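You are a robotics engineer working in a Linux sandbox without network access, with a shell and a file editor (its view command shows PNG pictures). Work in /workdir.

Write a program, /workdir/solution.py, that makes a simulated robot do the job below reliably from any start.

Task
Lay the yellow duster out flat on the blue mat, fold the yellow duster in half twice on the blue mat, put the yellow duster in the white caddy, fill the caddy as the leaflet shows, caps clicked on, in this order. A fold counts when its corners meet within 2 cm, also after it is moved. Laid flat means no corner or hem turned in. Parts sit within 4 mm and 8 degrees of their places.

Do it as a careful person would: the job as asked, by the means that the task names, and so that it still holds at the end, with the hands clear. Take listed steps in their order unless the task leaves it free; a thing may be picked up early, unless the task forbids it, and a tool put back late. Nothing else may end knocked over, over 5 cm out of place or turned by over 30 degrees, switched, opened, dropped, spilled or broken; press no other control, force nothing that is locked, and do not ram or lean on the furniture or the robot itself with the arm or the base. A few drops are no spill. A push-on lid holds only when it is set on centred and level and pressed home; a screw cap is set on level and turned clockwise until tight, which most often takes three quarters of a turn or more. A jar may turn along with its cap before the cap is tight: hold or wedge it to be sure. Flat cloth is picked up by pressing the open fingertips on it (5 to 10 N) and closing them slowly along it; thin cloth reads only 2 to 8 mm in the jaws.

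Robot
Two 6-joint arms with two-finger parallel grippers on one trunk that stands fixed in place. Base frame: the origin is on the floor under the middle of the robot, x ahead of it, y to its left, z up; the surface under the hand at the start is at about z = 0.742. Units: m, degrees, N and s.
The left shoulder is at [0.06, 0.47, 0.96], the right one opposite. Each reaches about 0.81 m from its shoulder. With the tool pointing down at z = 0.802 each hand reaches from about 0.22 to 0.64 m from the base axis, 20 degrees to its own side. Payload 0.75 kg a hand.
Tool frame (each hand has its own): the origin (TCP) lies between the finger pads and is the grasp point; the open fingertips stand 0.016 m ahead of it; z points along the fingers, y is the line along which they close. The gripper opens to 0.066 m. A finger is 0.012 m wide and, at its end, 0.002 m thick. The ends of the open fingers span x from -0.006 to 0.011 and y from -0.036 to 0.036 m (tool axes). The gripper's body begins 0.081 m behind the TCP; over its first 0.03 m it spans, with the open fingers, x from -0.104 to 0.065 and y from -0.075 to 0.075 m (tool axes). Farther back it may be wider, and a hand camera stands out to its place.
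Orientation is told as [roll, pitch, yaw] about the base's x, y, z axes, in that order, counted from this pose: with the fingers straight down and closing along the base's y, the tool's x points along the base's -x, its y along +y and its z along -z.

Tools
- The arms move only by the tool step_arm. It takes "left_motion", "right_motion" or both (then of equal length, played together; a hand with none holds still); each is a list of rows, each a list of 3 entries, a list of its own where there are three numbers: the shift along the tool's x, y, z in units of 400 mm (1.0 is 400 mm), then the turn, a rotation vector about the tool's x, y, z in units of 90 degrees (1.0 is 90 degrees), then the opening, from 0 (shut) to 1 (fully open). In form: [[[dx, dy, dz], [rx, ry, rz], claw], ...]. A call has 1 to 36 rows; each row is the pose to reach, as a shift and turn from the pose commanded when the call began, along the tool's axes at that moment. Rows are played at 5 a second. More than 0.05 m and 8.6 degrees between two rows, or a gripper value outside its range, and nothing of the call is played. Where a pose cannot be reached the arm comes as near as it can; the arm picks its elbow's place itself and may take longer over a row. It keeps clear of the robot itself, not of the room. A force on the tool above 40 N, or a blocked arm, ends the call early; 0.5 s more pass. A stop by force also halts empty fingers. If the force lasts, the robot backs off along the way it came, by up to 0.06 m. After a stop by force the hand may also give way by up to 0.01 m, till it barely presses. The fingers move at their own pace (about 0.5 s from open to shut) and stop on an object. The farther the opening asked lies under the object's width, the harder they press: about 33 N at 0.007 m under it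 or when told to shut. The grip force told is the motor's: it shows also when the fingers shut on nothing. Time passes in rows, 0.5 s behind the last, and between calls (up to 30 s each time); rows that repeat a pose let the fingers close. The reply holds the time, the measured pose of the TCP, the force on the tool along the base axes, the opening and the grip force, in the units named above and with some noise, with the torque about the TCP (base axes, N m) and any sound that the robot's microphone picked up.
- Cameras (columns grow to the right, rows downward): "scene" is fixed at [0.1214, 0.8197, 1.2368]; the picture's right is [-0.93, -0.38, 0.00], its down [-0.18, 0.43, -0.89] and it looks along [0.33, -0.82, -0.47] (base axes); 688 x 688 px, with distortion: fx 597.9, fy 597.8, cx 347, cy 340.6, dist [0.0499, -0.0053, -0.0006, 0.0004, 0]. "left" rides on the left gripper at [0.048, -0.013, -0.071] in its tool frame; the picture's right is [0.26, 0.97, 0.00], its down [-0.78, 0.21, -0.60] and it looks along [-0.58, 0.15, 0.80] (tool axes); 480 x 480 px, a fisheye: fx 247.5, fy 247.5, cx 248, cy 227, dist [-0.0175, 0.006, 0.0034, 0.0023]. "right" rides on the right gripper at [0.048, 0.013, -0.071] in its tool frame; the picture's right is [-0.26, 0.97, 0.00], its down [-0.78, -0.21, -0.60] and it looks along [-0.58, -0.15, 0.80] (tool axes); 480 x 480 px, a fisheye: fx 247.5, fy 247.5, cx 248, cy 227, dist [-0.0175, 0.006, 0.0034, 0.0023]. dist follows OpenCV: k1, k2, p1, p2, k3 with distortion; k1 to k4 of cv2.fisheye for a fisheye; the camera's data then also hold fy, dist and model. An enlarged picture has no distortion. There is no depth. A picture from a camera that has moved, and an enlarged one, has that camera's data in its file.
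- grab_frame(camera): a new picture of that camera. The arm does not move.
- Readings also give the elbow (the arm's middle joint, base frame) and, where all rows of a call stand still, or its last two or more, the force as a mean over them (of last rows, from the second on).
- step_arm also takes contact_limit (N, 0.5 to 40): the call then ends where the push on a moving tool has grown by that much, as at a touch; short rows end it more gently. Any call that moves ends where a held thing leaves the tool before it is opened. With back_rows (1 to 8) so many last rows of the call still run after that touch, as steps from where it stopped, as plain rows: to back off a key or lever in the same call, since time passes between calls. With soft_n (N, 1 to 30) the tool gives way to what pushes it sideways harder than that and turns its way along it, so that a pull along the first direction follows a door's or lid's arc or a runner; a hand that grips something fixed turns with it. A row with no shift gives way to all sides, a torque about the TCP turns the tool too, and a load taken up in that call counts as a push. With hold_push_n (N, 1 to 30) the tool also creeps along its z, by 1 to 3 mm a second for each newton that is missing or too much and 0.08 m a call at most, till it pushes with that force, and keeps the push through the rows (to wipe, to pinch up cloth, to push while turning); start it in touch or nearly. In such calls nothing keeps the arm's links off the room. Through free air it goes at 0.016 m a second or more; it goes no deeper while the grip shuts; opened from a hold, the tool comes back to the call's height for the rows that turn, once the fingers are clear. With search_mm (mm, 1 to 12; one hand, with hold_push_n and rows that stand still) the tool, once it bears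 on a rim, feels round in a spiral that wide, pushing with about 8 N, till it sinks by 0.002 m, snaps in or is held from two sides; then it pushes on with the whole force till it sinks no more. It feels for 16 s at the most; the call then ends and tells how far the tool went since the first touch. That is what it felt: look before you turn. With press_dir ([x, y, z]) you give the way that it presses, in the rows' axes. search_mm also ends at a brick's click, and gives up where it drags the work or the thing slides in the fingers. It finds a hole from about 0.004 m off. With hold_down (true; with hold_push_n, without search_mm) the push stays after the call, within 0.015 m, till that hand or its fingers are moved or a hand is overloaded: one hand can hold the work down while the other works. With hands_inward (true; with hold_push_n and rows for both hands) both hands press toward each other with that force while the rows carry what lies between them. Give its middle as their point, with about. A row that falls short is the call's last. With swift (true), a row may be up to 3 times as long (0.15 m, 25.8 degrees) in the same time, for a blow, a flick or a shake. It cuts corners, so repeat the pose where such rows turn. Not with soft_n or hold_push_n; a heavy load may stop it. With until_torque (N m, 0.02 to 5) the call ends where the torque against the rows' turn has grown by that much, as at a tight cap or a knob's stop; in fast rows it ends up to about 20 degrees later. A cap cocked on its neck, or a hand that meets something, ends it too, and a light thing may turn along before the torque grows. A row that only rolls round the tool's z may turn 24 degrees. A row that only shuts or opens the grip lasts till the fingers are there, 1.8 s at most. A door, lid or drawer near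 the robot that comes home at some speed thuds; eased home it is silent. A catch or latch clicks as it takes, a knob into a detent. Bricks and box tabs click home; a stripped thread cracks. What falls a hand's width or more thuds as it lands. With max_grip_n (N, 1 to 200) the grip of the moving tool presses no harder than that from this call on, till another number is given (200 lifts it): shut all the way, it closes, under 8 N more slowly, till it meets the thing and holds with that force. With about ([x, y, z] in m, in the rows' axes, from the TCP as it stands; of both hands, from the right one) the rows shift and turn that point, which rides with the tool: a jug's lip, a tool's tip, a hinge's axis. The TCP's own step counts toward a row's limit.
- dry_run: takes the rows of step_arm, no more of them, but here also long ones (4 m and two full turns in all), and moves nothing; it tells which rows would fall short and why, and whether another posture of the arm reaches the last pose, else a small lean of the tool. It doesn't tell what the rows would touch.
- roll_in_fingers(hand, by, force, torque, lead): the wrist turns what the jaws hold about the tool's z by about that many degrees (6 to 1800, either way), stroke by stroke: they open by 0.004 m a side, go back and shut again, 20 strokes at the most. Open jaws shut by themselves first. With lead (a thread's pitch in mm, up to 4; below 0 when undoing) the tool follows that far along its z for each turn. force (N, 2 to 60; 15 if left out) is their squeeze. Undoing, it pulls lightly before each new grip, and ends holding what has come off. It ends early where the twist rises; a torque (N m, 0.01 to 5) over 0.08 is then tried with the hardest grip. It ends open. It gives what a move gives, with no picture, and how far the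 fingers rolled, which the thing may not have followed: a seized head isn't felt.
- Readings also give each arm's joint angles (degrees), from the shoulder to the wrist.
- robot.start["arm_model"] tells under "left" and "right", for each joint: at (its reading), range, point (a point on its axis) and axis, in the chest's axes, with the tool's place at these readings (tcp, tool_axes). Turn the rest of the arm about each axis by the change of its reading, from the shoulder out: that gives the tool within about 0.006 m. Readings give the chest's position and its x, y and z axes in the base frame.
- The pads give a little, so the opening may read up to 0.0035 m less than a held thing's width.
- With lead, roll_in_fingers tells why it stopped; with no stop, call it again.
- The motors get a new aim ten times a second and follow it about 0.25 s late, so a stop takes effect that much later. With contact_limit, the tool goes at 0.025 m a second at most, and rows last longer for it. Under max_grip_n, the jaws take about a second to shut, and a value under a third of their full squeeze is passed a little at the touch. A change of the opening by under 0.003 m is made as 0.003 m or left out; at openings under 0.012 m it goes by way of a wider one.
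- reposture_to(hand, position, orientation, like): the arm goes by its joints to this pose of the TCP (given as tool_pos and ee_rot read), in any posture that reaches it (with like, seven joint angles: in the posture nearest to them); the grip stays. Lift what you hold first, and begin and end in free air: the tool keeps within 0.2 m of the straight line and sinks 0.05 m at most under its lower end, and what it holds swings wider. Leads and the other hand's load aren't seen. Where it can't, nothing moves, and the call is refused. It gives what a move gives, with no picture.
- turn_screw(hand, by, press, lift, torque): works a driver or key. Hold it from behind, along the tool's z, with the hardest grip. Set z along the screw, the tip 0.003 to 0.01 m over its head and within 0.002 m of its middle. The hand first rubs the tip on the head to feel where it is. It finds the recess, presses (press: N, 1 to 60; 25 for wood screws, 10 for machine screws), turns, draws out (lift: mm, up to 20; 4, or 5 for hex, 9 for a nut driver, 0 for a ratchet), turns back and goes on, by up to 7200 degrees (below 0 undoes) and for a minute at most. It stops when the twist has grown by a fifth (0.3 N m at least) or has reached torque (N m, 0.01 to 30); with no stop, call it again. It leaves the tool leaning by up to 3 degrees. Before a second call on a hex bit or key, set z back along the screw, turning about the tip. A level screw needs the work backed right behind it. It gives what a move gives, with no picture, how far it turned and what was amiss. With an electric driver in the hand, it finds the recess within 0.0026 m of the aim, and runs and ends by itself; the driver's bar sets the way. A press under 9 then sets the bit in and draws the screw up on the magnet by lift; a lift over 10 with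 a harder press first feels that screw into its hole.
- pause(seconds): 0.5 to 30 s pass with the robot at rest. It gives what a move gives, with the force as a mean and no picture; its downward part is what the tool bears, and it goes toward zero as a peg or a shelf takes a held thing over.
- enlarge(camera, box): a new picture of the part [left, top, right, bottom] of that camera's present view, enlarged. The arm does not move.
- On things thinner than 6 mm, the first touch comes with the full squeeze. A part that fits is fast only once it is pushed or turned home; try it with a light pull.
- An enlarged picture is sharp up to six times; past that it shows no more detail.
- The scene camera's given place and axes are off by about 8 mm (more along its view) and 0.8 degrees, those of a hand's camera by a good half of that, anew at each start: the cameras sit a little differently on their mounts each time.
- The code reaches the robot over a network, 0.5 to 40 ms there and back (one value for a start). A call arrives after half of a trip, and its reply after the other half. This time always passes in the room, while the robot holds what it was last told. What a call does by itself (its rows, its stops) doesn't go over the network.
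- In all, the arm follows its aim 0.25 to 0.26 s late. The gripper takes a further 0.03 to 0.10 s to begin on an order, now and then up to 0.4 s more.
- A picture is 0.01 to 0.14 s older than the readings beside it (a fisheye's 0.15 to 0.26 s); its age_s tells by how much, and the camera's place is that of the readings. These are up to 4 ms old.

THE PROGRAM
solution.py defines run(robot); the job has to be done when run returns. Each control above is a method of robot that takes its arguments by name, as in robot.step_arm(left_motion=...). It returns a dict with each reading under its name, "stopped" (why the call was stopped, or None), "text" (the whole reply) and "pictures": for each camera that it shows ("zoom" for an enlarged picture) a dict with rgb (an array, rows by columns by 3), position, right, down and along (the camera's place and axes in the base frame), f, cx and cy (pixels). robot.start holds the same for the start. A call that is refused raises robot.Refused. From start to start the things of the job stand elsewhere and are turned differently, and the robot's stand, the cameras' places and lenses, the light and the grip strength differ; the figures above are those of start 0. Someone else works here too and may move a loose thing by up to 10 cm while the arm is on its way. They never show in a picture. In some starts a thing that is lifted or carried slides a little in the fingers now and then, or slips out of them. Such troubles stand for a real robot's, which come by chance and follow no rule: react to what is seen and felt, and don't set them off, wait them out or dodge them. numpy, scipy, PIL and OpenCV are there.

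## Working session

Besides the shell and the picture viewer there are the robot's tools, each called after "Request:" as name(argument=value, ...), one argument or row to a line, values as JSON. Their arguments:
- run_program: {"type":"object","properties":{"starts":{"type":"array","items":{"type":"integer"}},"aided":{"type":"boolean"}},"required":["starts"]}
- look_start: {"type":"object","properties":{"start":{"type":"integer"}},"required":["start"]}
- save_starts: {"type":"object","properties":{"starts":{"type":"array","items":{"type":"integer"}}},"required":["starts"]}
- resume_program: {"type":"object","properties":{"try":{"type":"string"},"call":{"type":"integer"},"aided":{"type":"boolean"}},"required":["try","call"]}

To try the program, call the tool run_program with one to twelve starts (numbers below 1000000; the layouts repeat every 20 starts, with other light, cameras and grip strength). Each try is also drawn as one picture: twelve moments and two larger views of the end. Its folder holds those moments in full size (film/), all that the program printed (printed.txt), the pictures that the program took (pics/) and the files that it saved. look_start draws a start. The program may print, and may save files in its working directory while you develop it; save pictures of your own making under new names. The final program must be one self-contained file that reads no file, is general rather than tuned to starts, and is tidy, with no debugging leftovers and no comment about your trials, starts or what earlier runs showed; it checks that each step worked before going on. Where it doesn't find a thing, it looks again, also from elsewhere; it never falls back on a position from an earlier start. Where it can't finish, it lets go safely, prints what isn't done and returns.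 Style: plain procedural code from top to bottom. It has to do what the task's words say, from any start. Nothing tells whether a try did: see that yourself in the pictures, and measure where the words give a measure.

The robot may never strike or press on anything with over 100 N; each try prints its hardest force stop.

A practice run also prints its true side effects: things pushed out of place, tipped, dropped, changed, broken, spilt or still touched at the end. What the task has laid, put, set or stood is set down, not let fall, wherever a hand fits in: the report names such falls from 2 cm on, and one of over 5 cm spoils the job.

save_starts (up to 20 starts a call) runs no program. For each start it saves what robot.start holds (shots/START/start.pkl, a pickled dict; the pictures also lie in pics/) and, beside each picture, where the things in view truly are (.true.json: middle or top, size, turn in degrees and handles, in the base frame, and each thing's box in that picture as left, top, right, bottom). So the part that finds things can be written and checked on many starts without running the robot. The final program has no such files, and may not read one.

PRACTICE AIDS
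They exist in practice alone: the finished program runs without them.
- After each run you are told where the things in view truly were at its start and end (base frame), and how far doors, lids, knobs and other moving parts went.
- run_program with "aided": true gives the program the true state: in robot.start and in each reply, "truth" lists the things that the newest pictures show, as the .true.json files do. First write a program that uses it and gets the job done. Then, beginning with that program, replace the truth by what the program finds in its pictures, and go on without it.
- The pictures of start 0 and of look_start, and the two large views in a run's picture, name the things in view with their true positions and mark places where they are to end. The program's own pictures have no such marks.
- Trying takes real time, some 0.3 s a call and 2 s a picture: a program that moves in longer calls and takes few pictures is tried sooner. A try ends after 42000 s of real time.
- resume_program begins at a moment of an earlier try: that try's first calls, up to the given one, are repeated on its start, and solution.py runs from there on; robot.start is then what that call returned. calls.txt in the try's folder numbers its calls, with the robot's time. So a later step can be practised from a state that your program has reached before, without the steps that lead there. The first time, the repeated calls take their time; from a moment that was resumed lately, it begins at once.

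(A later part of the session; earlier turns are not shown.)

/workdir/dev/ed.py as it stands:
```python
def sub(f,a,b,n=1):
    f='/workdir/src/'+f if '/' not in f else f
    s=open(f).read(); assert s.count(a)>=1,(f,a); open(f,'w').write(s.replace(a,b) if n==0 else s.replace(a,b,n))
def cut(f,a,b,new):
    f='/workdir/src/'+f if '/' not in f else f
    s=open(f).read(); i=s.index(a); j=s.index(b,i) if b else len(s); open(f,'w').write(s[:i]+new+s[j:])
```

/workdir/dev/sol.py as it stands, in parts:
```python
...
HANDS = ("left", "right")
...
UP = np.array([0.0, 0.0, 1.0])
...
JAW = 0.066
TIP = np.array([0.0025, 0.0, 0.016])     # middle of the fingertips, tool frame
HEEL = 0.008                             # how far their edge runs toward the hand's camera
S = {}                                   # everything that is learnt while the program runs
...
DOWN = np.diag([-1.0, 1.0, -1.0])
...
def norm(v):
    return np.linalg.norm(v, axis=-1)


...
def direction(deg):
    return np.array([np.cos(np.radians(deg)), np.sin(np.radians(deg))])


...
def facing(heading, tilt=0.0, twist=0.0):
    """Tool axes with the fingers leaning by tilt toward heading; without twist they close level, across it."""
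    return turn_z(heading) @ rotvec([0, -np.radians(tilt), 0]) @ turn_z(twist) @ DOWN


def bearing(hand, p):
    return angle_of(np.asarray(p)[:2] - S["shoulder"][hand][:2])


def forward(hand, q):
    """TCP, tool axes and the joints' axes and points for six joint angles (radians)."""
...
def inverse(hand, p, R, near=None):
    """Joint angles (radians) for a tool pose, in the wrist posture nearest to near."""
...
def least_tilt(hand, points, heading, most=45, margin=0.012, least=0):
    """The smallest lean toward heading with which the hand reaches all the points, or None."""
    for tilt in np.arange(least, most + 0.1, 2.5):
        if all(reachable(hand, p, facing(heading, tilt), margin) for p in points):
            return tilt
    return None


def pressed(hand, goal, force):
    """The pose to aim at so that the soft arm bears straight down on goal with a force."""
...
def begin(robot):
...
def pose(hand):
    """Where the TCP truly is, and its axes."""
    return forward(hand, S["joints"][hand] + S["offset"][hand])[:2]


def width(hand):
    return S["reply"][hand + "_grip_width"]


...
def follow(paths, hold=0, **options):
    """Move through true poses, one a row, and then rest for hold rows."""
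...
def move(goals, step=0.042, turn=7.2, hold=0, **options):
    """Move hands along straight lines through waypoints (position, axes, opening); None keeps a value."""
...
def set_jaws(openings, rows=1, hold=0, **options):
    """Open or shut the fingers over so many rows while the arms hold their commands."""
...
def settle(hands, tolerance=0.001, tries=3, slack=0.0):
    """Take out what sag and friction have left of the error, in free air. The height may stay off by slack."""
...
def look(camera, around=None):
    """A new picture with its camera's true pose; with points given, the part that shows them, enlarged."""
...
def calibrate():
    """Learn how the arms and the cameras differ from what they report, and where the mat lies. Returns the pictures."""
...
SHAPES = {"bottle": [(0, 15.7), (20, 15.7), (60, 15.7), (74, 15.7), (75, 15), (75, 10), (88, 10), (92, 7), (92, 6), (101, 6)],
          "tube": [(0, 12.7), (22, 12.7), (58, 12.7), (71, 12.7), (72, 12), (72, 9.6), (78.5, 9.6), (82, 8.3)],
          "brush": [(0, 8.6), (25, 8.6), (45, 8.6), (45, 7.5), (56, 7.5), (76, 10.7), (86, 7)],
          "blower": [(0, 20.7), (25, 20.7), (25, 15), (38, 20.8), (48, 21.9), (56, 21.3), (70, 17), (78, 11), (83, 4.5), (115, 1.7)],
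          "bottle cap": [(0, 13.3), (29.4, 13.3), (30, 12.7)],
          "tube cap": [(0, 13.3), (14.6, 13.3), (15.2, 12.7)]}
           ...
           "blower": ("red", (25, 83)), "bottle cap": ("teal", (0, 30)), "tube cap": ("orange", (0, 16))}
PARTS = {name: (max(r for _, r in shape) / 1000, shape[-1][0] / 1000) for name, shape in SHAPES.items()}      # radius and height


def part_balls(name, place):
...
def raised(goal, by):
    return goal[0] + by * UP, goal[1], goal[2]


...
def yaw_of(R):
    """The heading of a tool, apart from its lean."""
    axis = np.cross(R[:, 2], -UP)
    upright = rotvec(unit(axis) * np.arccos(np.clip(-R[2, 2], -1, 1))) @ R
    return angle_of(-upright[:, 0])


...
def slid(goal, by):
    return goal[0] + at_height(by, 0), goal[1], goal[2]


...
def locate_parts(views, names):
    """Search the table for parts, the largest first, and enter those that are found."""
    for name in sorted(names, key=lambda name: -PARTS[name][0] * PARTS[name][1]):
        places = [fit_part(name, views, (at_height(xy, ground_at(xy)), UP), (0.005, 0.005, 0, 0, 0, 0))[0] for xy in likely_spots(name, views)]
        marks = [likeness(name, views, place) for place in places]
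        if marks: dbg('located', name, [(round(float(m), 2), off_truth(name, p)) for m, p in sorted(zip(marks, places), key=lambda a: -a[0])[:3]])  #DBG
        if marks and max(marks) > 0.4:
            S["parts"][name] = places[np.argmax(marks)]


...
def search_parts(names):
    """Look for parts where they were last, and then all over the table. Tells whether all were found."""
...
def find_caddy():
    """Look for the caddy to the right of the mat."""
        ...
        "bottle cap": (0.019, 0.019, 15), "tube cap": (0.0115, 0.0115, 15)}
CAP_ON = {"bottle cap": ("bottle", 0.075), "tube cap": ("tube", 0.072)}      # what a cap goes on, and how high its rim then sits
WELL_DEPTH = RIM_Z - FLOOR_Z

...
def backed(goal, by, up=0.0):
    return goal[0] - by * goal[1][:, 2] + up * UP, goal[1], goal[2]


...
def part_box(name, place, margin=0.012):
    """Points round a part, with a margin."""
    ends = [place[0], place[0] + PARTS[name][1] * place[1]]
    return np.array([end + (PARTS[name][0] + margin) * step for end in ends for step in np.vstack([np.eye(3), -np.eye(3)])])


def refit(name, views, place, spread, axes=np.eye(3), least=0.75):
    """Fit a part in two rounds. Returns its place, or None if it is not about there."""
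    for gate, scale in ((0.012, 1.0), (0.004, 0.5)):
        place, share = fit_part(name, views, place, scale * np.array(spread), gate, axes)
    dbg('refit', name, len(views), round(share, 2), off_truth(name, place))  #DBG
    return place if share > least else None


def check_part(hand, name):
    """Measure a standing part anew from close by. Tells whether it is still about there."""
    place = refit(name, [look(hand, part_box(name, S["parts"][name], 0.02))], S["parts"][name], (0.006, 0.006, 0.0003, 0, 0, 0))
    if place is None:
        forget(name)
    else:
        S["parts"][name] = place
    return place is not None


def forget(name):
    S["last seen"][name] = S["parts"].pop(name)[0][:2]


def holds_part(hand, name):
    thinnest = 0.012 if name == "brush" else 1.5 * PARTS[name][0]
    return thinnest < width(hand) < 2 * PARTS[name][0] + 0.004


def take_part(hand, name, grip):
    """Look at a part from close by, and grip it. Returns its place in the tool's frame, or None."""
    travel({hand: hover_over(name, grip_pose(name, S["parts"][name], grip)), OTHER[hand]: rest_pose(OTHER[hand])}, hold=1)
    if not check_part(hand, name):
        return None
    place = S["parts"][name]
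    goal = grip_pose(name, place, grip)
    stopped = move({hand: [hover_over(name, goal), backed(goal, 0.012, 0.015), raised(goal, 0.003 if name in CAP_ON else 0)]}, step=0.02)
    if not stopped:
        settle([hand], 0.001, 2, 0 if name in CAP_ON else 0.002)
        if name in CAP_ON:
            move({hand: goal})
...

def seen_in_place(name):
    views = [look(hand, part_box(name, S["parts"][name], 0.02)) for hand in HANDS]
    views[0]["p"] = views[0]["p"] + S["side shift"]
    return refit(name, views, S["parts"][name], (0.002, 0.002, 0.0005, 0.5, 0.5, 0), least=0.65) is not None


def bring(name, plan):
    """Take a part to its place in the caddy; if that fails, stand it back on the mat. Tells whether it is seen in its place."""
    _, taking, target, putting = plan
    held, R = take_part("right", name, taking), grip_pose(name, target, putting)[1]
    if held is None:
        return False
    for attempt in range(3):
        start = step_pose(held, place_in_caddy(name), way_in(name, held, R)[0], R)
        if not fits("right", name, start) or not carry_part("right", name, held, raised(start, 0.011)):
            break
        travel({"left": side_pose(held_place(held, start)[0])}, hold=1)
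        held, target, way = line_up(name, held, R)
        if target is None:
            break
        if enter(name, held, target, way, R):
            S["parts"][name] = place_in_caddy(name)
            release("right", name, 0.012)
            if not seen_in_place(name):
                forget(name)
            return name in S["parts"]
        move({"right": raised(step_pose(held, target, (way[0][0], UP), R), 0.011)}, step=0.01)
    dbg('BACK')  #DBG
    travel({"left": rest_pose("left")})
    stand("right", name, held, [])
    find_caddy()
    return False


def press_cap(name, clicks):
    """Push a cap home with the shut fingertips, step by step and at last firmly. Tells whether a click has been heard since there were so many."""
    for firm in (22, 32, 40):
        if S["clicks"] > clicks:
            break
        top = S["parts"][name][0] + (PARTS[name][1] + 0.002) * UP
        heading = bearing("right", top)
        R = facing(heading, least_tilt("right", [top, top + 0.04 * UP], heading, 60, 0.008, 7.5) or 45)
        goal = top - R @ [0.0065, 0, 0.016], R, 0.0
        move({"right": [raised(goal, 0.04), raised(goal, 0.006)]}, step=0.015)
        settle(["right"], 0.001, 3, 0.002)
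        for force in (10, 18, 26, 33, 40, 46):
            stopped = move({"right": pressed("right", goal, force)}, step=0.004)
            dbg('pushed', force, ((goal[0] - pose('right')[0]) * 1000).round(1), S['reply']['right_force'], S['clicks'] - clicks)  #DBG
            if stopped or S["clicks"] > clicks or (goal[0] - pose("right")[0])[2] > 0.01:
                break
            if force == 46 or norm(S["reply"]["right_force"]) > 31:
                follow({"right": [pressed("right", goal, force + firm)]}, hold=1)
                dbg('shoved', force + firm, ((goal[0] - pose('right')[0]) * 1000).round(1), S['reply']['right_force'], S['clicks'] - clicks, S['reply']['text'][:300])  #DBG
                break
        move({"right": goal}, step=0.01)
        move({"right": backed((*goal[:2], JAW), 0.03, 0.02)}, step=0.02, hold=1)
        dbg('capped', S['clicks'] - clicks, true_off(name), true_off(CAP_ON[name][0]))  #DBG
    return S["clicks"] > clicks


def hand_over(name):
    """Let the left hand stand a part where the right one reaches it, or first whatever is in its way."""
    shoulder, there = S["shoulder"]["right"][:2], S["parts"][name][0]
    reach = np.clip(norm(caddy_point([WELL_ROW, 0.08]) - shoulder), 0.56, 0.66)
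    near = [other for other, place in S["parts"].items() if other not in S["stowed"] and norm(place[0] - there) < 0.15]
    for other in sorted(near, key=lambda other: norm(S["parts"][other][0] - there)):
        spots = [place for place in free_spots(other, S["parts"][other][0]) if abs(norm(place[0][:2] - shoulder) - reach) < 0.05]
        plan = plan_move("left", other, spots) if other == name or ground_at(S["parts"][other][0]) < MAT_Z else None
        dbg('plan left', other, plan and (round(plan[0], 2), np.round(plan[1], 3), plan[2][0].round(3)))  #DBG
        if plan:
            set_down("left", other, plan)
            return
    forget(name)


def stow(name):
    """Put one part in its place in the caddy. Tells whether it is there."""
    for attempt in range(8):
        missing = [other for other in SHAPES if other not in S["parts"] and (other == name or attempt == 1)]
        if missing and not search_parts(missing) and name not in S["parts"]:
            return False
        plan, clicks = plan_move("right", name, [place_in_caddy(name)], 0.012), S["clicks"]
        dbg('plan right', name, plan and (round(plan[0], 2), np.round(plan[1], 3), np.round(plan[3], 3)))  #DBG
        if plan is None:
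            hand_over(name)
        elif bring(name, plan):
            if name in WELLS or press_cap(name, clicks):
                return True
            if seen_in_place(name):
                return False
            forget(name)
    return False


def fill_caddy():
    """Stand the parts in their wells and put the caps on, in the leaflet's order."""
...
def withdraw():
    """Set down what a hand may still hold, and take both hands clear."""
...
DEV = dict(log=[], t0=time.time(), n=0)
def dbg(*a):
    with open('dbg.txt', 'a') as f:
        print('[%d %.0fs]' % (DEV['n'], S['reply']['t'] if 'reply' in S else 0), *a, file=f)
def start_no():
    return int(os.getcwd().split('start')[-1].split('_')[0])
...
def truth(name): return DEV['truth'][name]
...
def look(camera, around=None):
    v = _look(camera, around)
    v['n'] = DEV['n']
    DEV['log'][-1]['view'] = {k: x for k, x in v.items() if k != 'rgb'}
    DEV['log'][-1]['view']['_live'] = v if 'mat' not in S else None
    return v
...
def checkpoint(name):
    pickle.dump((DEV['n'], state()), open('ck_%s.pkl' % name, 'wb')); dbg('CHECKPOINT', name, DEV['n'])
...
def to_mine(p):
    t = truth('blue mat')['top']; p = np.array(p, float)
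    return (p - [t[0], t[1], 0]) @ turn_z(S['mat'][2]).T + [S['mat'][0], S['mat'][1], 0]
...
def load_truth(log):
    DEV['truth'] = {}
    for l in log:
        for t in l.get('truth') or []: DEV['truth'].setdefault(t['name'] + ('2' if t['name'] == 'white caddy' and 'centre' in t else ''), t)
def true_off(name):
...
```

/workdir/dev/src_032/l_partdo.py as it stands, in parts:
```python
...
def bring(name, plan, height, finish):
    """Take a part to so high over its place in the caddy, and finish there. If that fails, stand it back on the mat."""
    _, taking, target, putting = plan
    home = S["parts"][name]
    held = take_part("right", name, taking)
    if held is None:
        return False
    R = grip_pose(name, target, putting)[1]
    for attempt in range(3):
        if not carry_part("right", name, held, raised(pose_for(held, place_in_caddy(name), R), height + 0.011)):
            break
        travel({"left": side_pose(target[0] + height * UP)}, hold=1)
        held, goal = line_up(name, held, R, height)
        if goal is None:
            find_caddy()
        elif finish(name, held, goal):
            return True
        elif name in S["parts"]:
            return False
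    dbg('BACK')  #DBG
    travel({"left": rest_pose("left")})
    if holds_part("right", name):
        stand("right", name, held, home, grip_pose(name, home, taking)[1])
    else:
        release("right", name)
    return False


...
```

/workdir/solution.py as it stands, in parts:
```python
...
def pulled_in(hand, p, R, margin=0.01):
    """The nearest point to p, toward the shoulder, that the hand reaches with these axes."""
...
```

```bash
cd /workdir && cat > dev/t5.py <<'E'
from sol import *
import glob,sys
for d in sum([sorted(glob.glob('/workdir/runs/'+a)) for a in sys.argv[1:]],[]):
    log,st=pickle.load(open(d+'/log.pkl','rb')); S.clear(); S.update(st)
    txt=open(d+'/dbg.txt').read().split('\n')
    i=[k for k,l in enumerate(txt) if 'plan right tube cap (' in l]
    if not i: continue
    ns=[]
    for l in txt[i[0]:]:
        if 'capped' in l: break
        if 'pushed' in l: ns.append(int(l[1:].split()[0]))
    if not ns: continue
    print(d[-13:], 'mat',S['mat'].round(3))
    load_truth(log)
    for n in [ns[0]-1]+ns:
        e=log[n-1]
        T={t['name']:t for t in e.get('truth') or []}
        q=inverse('right',np.array(e['right_tool_pos']),Rotation.from_euler('xyz',e['right_ee_rot'],degrees=True).as_matrix()@DOWN)
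        p,R=forward('right',q+S['offset']['right'])[:2]
        heel=p+R@[0.0075,0,0.016]
        c=T.get('tube cap'); b=T.get('swab tube')
        print('  ',n,e['right_force'],'tilt',round(np.degrees(np.arccos(-R[2,2])),1),'head',round(yaw_of(R)), c and ((heel-to_mine(c['centre']))*1000).round(1), c and c['centre'],c and c.get('tilt'), b and b['centre'], b and b.get('tilt'),e.get('heard'))
E
python3 dev/t5.py '065_*' 064_start5641 | cut -c1-170
```

```text
065_start5641 mat [0.565 0.113 0.193]
   288 [0.0, -1.0, -3.6] tilt 27.3 head 24 [-1.9 -1.8 11.3] [0.665, -0.198, 0.826] 0 [0.665, -0.198, 0.786] 0 None
   289 [-2.5, -1.7, 12.7] tilt 27.6 head 24 [-3.5 -1.4  8. ] [0.667, -0.197, 0.825] 0 [0.666, -0.198, 0.786] 1 None
   290 [-3.2, -2.1, 16.5] tilt 27.1 head 24 [-3.3 -0.9  7. ] [0.665, -0.198, 0.825] 4 [0.665, -0.198, 0.786] 0 None
   291 [2.3, 0.5, 20.4] tilt 27.0 head 24 [-3.7 -1.7  7.2] [0.665, -0.198, 0.824] 2 [0.665, -0.198, 0.786] 0 snap
065_start5662 mat [ 0.469  0.102 -0.997]
   253 [-1.7, -1.5, 1.6] tilt 7.4 head 28 [-1.  -0.3 12.2] [0.567, -0.193, 0.826] 0 [0.567, -0.193, 0.786] 0 None
   254 [0.0, -0.1, 10.4] tilt 7.2 head 28 [-3.3 -1.1  5.2] [0.568, -0.192, 0.825] 1 [0.568, -0.192, 0.786] 0 None
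   255 [0.0, -0.1, 14.6] tilt 6.7 head 28 [-3.8 -1.5  4.8] [0.567, -0.192, 0.825] 5 [0.567, -0.192, 0.786] 0 None
   256 [1.9, 0.8, 20.0] tilt 6.7 head 28 [-3.  -0.4  4.6] [0.566, -0.193, 0.824] 2 [0.567, -0.192, 0.786] 1 snap
065_start5663 mat [ 0.558 -0.042 -0.027]
   311 [1.2, 0.8, 2.6] tilt 9.9 head 11 [-5.2 -1.4 12.8] [0.662, -0.347, 0.826] 0 [0.662, -0.347, 0.786] 0 None
   312 [2.8, -0.5, 13.0] tilt 9.9 head 11 [-6.8 -2.   6.7] [0.663, -0.347, 0.825] 4 [0.663, -0.347, 0.786] 1 None
   313 [-1.0, -0.8, 16.5] tilt 9.4 head 11 [-7.7 -2.   6.1] [0.662, -0.347, 0.825] 6 [0.663, -0.347, 0.786] 0 None
   314 [5.0, 0.3, 22.6] tilt 9.4 head 11 [-7.7 -2.5  5.8] [0.662, -0.347, 0.825] 6 [0.663, -0.347, 0.786] 0 None
   315 [-5.0, -1.2, 26.3] tilt 9.1 head 11 [-7.  -2.4  5.7] [0.661, -0.347, 0.825] 6 [0.662, -0.347, 0.786] 1 None
   316 [-11.1, -2.9, 27.2] tilt 8.8 head 11 [-7.4 -2.7  4.7] [0.66, -0.347, 0.825] 9 [0.662, -0.347, 0.786] 1 None
   317 [-6.2, -2.2, 34.4] tilt 8.9 head 11 [-7.8 -2.   4.3] [0.661, -0.348, 0.825] 9 [0.662, -0.347, 0.786] 1 None
065_start5666 mat [ 0.519 -0.037  0.502]
   284 [10.9, 3.2, -0.4] tilt 7.6 head 13 [-3.8 -0.5 13.3] [0.615, -0.35, 0.826] 0 [0.614, -0.35, 0.786] 0 None
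   285 [-1.1, -0.9, 15.4] tilt 6.9 head 12 [-6.8 -1.3  6.2] [0.616, -0.35, 0.825] 3 [0.615, -0.35, 0.786] 1 None
   286 [-5.7, -2.2, 18.7] tilt 6.5 head 12 [-6.9 -1.3  5.9] [0.615, -0.35, 0.825] 4 [0.615, -0.35, 0.786] 0 None
   287 [-6.7, -1.8, 23.6] tilt 6.4 head 12 [-6.4 -1.5  6.6] [0.614, -0.35, 0.824] 1 [0.614, -0.35, 0.786] 1 snap
065_start5668 mat [ 0.462 -0.088  0.119]
   250 [0.1, -0.4, 2.0] tilt 7.3 head 8 [-2.5 -1.7 13.3] [0.565, -0.4, 0.826] 0 [0.565, -0.4, 0.786] 0 None
   251 [2.3, -0.2, 10.9] tilt 7.1 head 8 [-5.2 -2.1  6.2] [0.566, -0.4, 0.825] 4 [0.565, -0.4, 0.786] 0 None
   252 [3.1, -0.1, 14.8] tilt 6.9 head 8 [-4.8 -2.2  5.7] [0.565, -0.4, 0.825] 4 [0.565, -0.4, 0.786] 0 None
   253 [1.1, -0.6, 19.8] tilt 6.7 head 8 [-3.8 -2.2  5.8] [0.563, -0.4, 0.824] 3 [0.564, -0.4, 0.786] 1 snap
065_start5669 mat [ 0.514  0.001 -0.713]
   312 [-0.9, 0.7, -2.4] tilt 7.8 head 17 [-0.9  1.8 17.1] [0.624, -0.295, 0.826] 0 [0.623, -0.295, 0.786] 0 None
   313 [1.4, -0.9, 10.4] tilt 7.4 head 17 [-3.7  0.6  5.1] [0.625, -0.295, 0.825] 0 [0.624, -0.295, 0.786] 1 None
   314 [-0.2, -0.9, 14.0] tilt 6.9 head 17 [-3.8  0.2  4.4] [0.624, -0.295, 0.825] 3 [0.624, -0.295, 0.786] 0 None
   315 [-1.1, -0.6, 18.9] tilt 6.6 head 17 [-3.  -0.3  4.6] [0.622, -0.295, 0.824] 2 [0.623, -0.295, 0.786] 1 snap
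065_start5671 mat [ 0.468  0.008 -0.213]
   293 [-0.4, -0.1, 1.1] tilt 7.2 head 18 [-4.   0.1 11.4] [0.567, -0.298, 0.826] 0 [0.567, -0.298, 0.786] 0 None
   294 [1.6, 0.1, 10.9] tilt 7.2 head 18 [-5.5  0.7  6.4] [0.568, -0.298, 0.825] 0 [0.567, -0.298, 0.786] 1 None
   295 [-5.3, -2.2, 15.6] tilt 6.6 head 18 [-5.4  0.3  5.2] [0.566, -0.298, 0.825] 5 [0.567, -0.298, 0.786] 0 None
   296 [-1.9, -1.0, 20.1] tilt 6.6 head 19 [-5.6  0.3  5.1] [0.566, -0.298, 0.825] 5 [0.567, -0.298, 0.786] 1 None
   297 [6.2, 1.1, 25.6] tilt 6.7 head 19 [-5.7  0.6  4.9] [0.566, -0.298, 0.825] 5 [0.567, -0.298, 0.786] 1 None
   298 [2.5, 1.4, 29.4] tilt 6.6 head 19 [-5.9  0.1  5.2] [0.566, -0.298, 0.825] 5 [0.566, -0.298, 0.786] 1 None
   299 [3.3, 1.0, 33.0] tilt 6.5 head 19 [-5.3  0.1  5. ] [0.565, -0.298, 0.824] 4 [0.566, -0.298, 0.786] 1 snap
065_start5672 mat [0.46  0.11  0.307]
   271 [10.4, 5.9, -2.0] tilt 7.4 head 28 [ 0.5  0.2 13.5] [0.567, -0.198, 0.826] 0 [0.567, -0.198, 0.786] 0 None
   272 [1.9, 0.5, 13.6] tilt 7.4 head 29 [-1.5 -1.5  6.9] [0.569, -0.197, 0.825] 4 [0.569, -0.198, 0.786] 2 None
   273 [3.5, 1.3, 19.8] tilt 7.1 head 29 [-1.4 -1.   7.1] [0.568, -0.198, 0.824] 1 [0.568, -0.198, 0.786] 0 snap
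065_start5675 mat [ 0.46   0.006 -0.046]
   320 [7.0, 3.4, -1.7] tilt 7.2 head 19 [-1.4  0.2 11.4] [0.566, -0.293, 0.826] 0 [0.566, -0.293, 0.786] 0 None
   321 [3.7, 1.8, 13.2] tilt 7.4 head 19 [-3.5 -0.4  4.8] [0.567, -0.293, 0.825] 0 [0.567, -0.293, 0.786] 0 None
   322 [1.2, 1.2, 14.7] tilt 7.2 head 19 [-4.4  0.   3.8] [0.567, -0.294, 0.825] 4 [0.567, -0.293, 0.786] 0 None
   323 [0.5, 0.9, 19.3] tilt 6.7 head 19 [-4.1 -0.1  3.2] [0.565, -0.294, 0.825] 6 [0.566, -0.293, 0.786] 1 None
   324 [-6.1, -1.0, 22.9] tilt 6.2 head 19 [-3.4 -0.9  3.7] [0.563, -0.294, 0.824] 5 [0.565, -0.294, 0.786] 2 snap
065_start5677 mat [ 0.511 -0.038 -0.161]
   303 [10.9, 1.0, -1.6] tilt 7.4 head 13 [-2.7 -0.8 11.2] [0.617, -0.348, 0.826] 0 [0.617, -0.348, 0.786] 0 None
   304 [0.8, -0.3, 10.8] tilt 7.1 head 13 [-5.5 -0.2  5.7] [0.618, -0.348, 0.825] 0 [0.617, -0.348, 0.786] 1 None
   305 [1.2, 0.0, 16.0] tilt 6.9 head 13 [-6.  -0.5  4.3] [0.617, -0.348, 0.825] 4 [0.617, -0.348, 0.786] 0 None
   306 [-1.8, -0.9, 21.1] tilt 6.5 head 13 [-5.3 -0.1  4.5] [0.615, -0.349, 0.824] 3 [0.616, -0.349, 0.786] 1 snap
065_start5679 mat [ 0.514  0.008 -0.266]
   300 [11.1, 3.1, -1.6] tilt 7.1 head 17 [-1.5  0.5 11.8] [0.618, -0.295, 0.826] 0 [0.619, -0.295, 0.786] 0 None
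   301 [4.6, 1.6, 12.9] tilt 7.4 head 17 [-3.5 -0.6  8.5] [0.62, -0.295, 0.824] 0 [0.62, -0.295, 0.786] 1 snap
064_start5641 mat [0.566 0.113 0.148]
   687 [-8.2, -3.2, -0.6] tilt 25.6 head 24 [-0.1 -0.8 12.8] [0.664, -0.205, 0.826] 0 [0.663, -0.205, 0.786] 0 None
   688 [-6.9, -3.6, 10.2] tilt 24.9 head 24 [-2.5 -3.4  6.9] [0.663, -0.205, 0.825] 5 [0.663, -0.205, 0.786] 0 None
   689 [-0.8, -2.0, 16.6] tilt 24.7 head 24 [-2.2 -3.4  6.7] [0.663, -0.206, 0.825] 5 [0.664, -0.205, 0.786] 0 None
   690 [-7.7, -4.6, 20.5] tilt 24.5 head 24 [-2.4 -4.   6.2] [0.662, -0.206, 0.825] 7 [0.663, -0.205, 0.786] 1 None
   691 [4.2, 1.7, 26.7] tilt 24.6 head 24 [-3.2 -3.9  6. ] [0.663, -0.206, 0.825] 7 [0.663, -0.205, 0.786] 1 None
   692 [5.4, 0.3, 30.3] tilt 24.5 head 24 [-2.6 -4.2  5.7] [0.662, -0.206, 0.825] 7 [0.663, -0.205, 0.786] 1 None
   693 [-0.7, -1.1, 34.4] tilt 24.5 head 24 [-2.7 -3.6  5.6] [0.662, -0.206, 0.825] 7 [0.663, -0.205, 0.786] 1 None
   694 [-1.4, -1.7, 37.8] tilt 24.4 head 24 [-3.  -3.7  5.4] [0.662, -0.206, 0.825] 7 [0.663, -0.205, 0.786] 1 None
```

```bash
cd /workdir && cp -r src dev/src_065b && PYTHONPATH=$PYTHONPATH:dev python3 - <<'E'
from ed import *
cut('l_partdo.py','def seen_in_place(name):','def bring(','''def seen_in_place(name):
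    """Measure a part anew where it has been put. Tells whether it is there."""
    views = [look(hand, part_box(name, S["parts"][name], 0.02)) for hand in HANDS]
    views[0]["p"] = views[0]["p"] + S["side shift"]
    return update(name, refit(name, views, S["parts"][name], (0.002, 0.002, 0.0005, 0, 0, 0), least=0.65))


''')
sub('l_partdo.py','''            if not seen_in_place(name):
                forget(name)
            return name in S["parts"]
''','''            return seen_in_place(name)
''')
cut('l_partdo.py','def check_part(hand, name):','def holds_part(','''def forget(name):
    S["last seen"][name] = S["parts"].pop(name)[0][:2]


def update(name, place):
    """Enter a part's new place, or forget the old one if there is none. Tells whether there is one."""
    if place is None:
        forget(name)
    else:
        S["parts"][name] = place
    return place is not None


def check_part(hand, name):
    """Measure a standing part anew from close by. Tells whether it is still about there."""
    view = look(hand, part_box(name, S["parts"][name], 0.02))
    return update(name, refit(name, [view], S["parts"][name], (0.006, 0.006, 0.0003, 0, 0, 0)))


''')
cut('l_partdo.py','def press_cap(name, clicks):','def hand_over(','''def push(goal, firm):
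    """Bear down on a cap with the right hand, step by step and at last firmly, till it clicks."""
    clicks, outward = S["clicks"], direction(yaw_of(goal[1]))
    for force in (10, 18, 26, 33, 40, 46):
        aim = slid(goal, 0.00006 * force * outward)
        stopped = move({"right": pressed("right", aim, force)}, step=0.004)
        dbg('pushed', force, ((goal[0] - pose('right')[0]) * 1000).round(1), S['reply']['right_force'], S['clicks'] - clicks)  #DBG
        if stopped or S["clicks"] > clicks or (goal[0] - pose("right")[0])[2] > 0.01:
            return
        if norm(S["reply"]["right_force"]) > 31:
            break
    follow({"right": [pressed("right", aim, force + firm)]}, hold=1)
    dbg('shoved', force + firm, ((goal[0] - pose('right')[0]) * 1000).round(1), S['reply']['right_force'], S['clicks'] - clicks)  #DBG


def press_cap(name, clicks):
    """Press a seated cap home. Tells whether a click has been heard since there were so many.

    A cap that is pushed off its middle cocks and jams, so the fingertips stand a little apart and as flat on it as the reach allows."""
    for firm, farther in ((15, 0), (22, 0.0025), (32, -0.002), (32, 0.0045), (40, 0)):
        if S["clicks"] > clicks:
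            break
        top = S["parts"][name][0] + (PARTS[name][1] + 0.002) * UP
        heading = bearing("right", top)
        tilt = least_tilt("right", [top, top + 0.025 * UP], heading, 60, 0.004)
        R = facing(heading, 45 if tilt is None else tilt)
        goal = top - R @ [np.interp(R[2, 0], [-0.13, 0], [HEEL + 0.001, TIP[0] + 0.001]) + farther, 0, TIP[2]], R, 0.008
        move({"right": raised(goal, 0.025)}, step=0.015)
        for _ in range(5):
            if width("right") > goal[2] + 0.002:
                set_jaws({"right": goal[2]}, hold=1)
        move({"right": raised(goal, 0.006)}, step=0.015)
        settle(["right"], 0.001, 3, 0.002)
        dbg('over', tilt, width('right'))  #DBG
        push(goal, firm)
        move({"right": [goal, raised(goal, 0.02)]}, step=0.01)
        move({"right": backed((*goal[:2], JAW), 0.04, 0.01)}, step=0.02, hold=2)
        dbg('capped', S['clicks'] - clicks, true_off(name), true_off(CAP_ON[name][0]))  #DBG
        if S["clicks"] == clicks and not seen_in_place(name):
            break
    return S["clicks"] > clicks


''')
sub('l_partdo.py','''            if seen_in_place(name):
                return False
            forget(name)
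    return False
''','''            if name in S["parts"]:
                return False
    return False
''')
sub('l_partdo.py','''CAP_ON = {"bottle cap": ("bottle", 0.075), "tube cap": ("tube", 0.072)}      # what a cap goes on, and how high its rim then sits
''','')
sub('f_clear.py','''      # radius and height
''','''      # radius and height
CAP_ON = {"bottle cap": ("bottle", 0.075), "tube cap": ("tube", 0.072)}      # what a cap goes on, and how high its rim then sits
''')
sub('k_partsee.py','''    """Search the table for parts, the largest first, and enter those that are found."""''','''    """Search the table for parts, the largest first, and enter those that are found. A cap can be mistaken for the foot of what it goes on."""''')
sub('k_partsee.py','''        if marks and max(marks) > 0.4:''','''        if marks and max(marks) > (0.65 if name in CAP_ON and CAP_ON[name][0] not in S["parts"] else 0.38):''')
E
cat > dev/e22.py <<'E'
_fixed = fixed_balls
def fixed_balls():
    c = np.array(DEV['heap']); return np.vstack([_fixed(), [[c[0] + a, c[1] + b, 0.755, 0.045] for a in (-.04, .03) for b in (-.04, .04)]])
_press = press_cap
def press_cap(name, clicks):
    ok = _press(name, clicks)
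    if ok and name == 'tube cap' and start_no() in (5662, 5677):
        dbg('AGAIN'); _press(name, S['clicks'])
    return ok
def body(robot):
    DEV['heap'] = None
    begin(robot); views = calibrate(); DEV['heap'] = truth('yellow duster')['centre']
    find_caddy()
    search_parts(list(SHAPES)); checkpoint('found')
    fill_caddy()
    withdraw()
E
python3 build.py && python3 dev/lint.py solution.py; python3 build.py dev/e22.py; python3 - <<'E'
import sys; sys.path.insert(0,'/workdir/dev')
from sol import *
log,st=pickle.load(open('/workdir/runs/065_start5662/log.pkl','rb')); S.update(st)
M={0:(.466,.01),1:(.566,.11),2:(.466,.11),3:(.566,-.04),4:(.516,.01),6:(.516,-.04),8:(.466,-.09),18:(.516,.06)}
for k,m in M.items():
    for name,y,z in (('b',.078,.852),('t',.03,.835)):
        top=np.array([m[0]+.1,m[1]-.335+y,z]); h=bearing('right',top)
        t=least_tilt("right", [top, top + 0.025 * UP], h, 60, 0.004); R=facing(h,t)
        print(k,name,t,R[2,0].round(3),np.degrees(inverse('right',top-R@TIP,R)).round())
E
```

```text
0 b 0.0 0.0 [24. 47. 53.  0. 80.  0.]
0 t 0.0 0.0 [19. 44. 63.  0. 74.  0.]
1 b 32.5 -0.537 [28. 54. 46.  0. 47. -0.]
1 t 25.0 -0.423 [24. 55. 44.  0. 55.  0.]
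2 b 7.5 -0.131 [33. 53. 42.  0. 78.  0.]
2 t 0.0 0.0 [29. 55. 41.  0. 84.  0.]
3 b 17.5 -0.301 [16. 51. 47.  0. 64.  0.]
3 t 12.5 -0.216 [12. 54. 44.  0. 69.  0.]
4 b 7.5 -0.131 [22. 53. 43.  0. 77.  0.]
4 t 2.5 -0.044 [17. 54. 43.  0. 81.  0.]
6 b 2.5 -0.044 [17. 53. 41.  0. 83.  0.]
6 t 0.0 0.0 [13. 53. 45.  0. 82.  0.]
8 b 0.0 0.0 [14. 39. 68.  0. 73.  0.]
8 t 0.0 0.0 [ 8. 38. 72.  0. 69.  0.]
18 b 12.5 -0.216 [26. 53. 42.  0. 72.  0.]
18 t 7.5 -0.131 [22. 54. 44.  0. 75.  0.]
```

```bash
cd /workdir && PYTHONPATH=$PYTHONPATH:dev python3 - <<'E'
from ed import *
sub('l_partdo.py','''        move({"right": [goal, raised(goal, 0.02)]}, step=0.01)
        move({"right": backed((*goal[:2], JAW), 0.04, 0.01)}, step=0.02, hold=2)
''','''        move({"right": [goal, raised(goal, 0.025)]}, step=0.01)
        move({"right": (pulled_in("right", backed(goal, 0.035, 0.015)[0], R), R, JAW)}, step=0.02, hold=2)
''')
E
python3 build.py && python3 dev/lint.py solution.py; python3 build.py dev/e22.py
```

```text
(no output)
```

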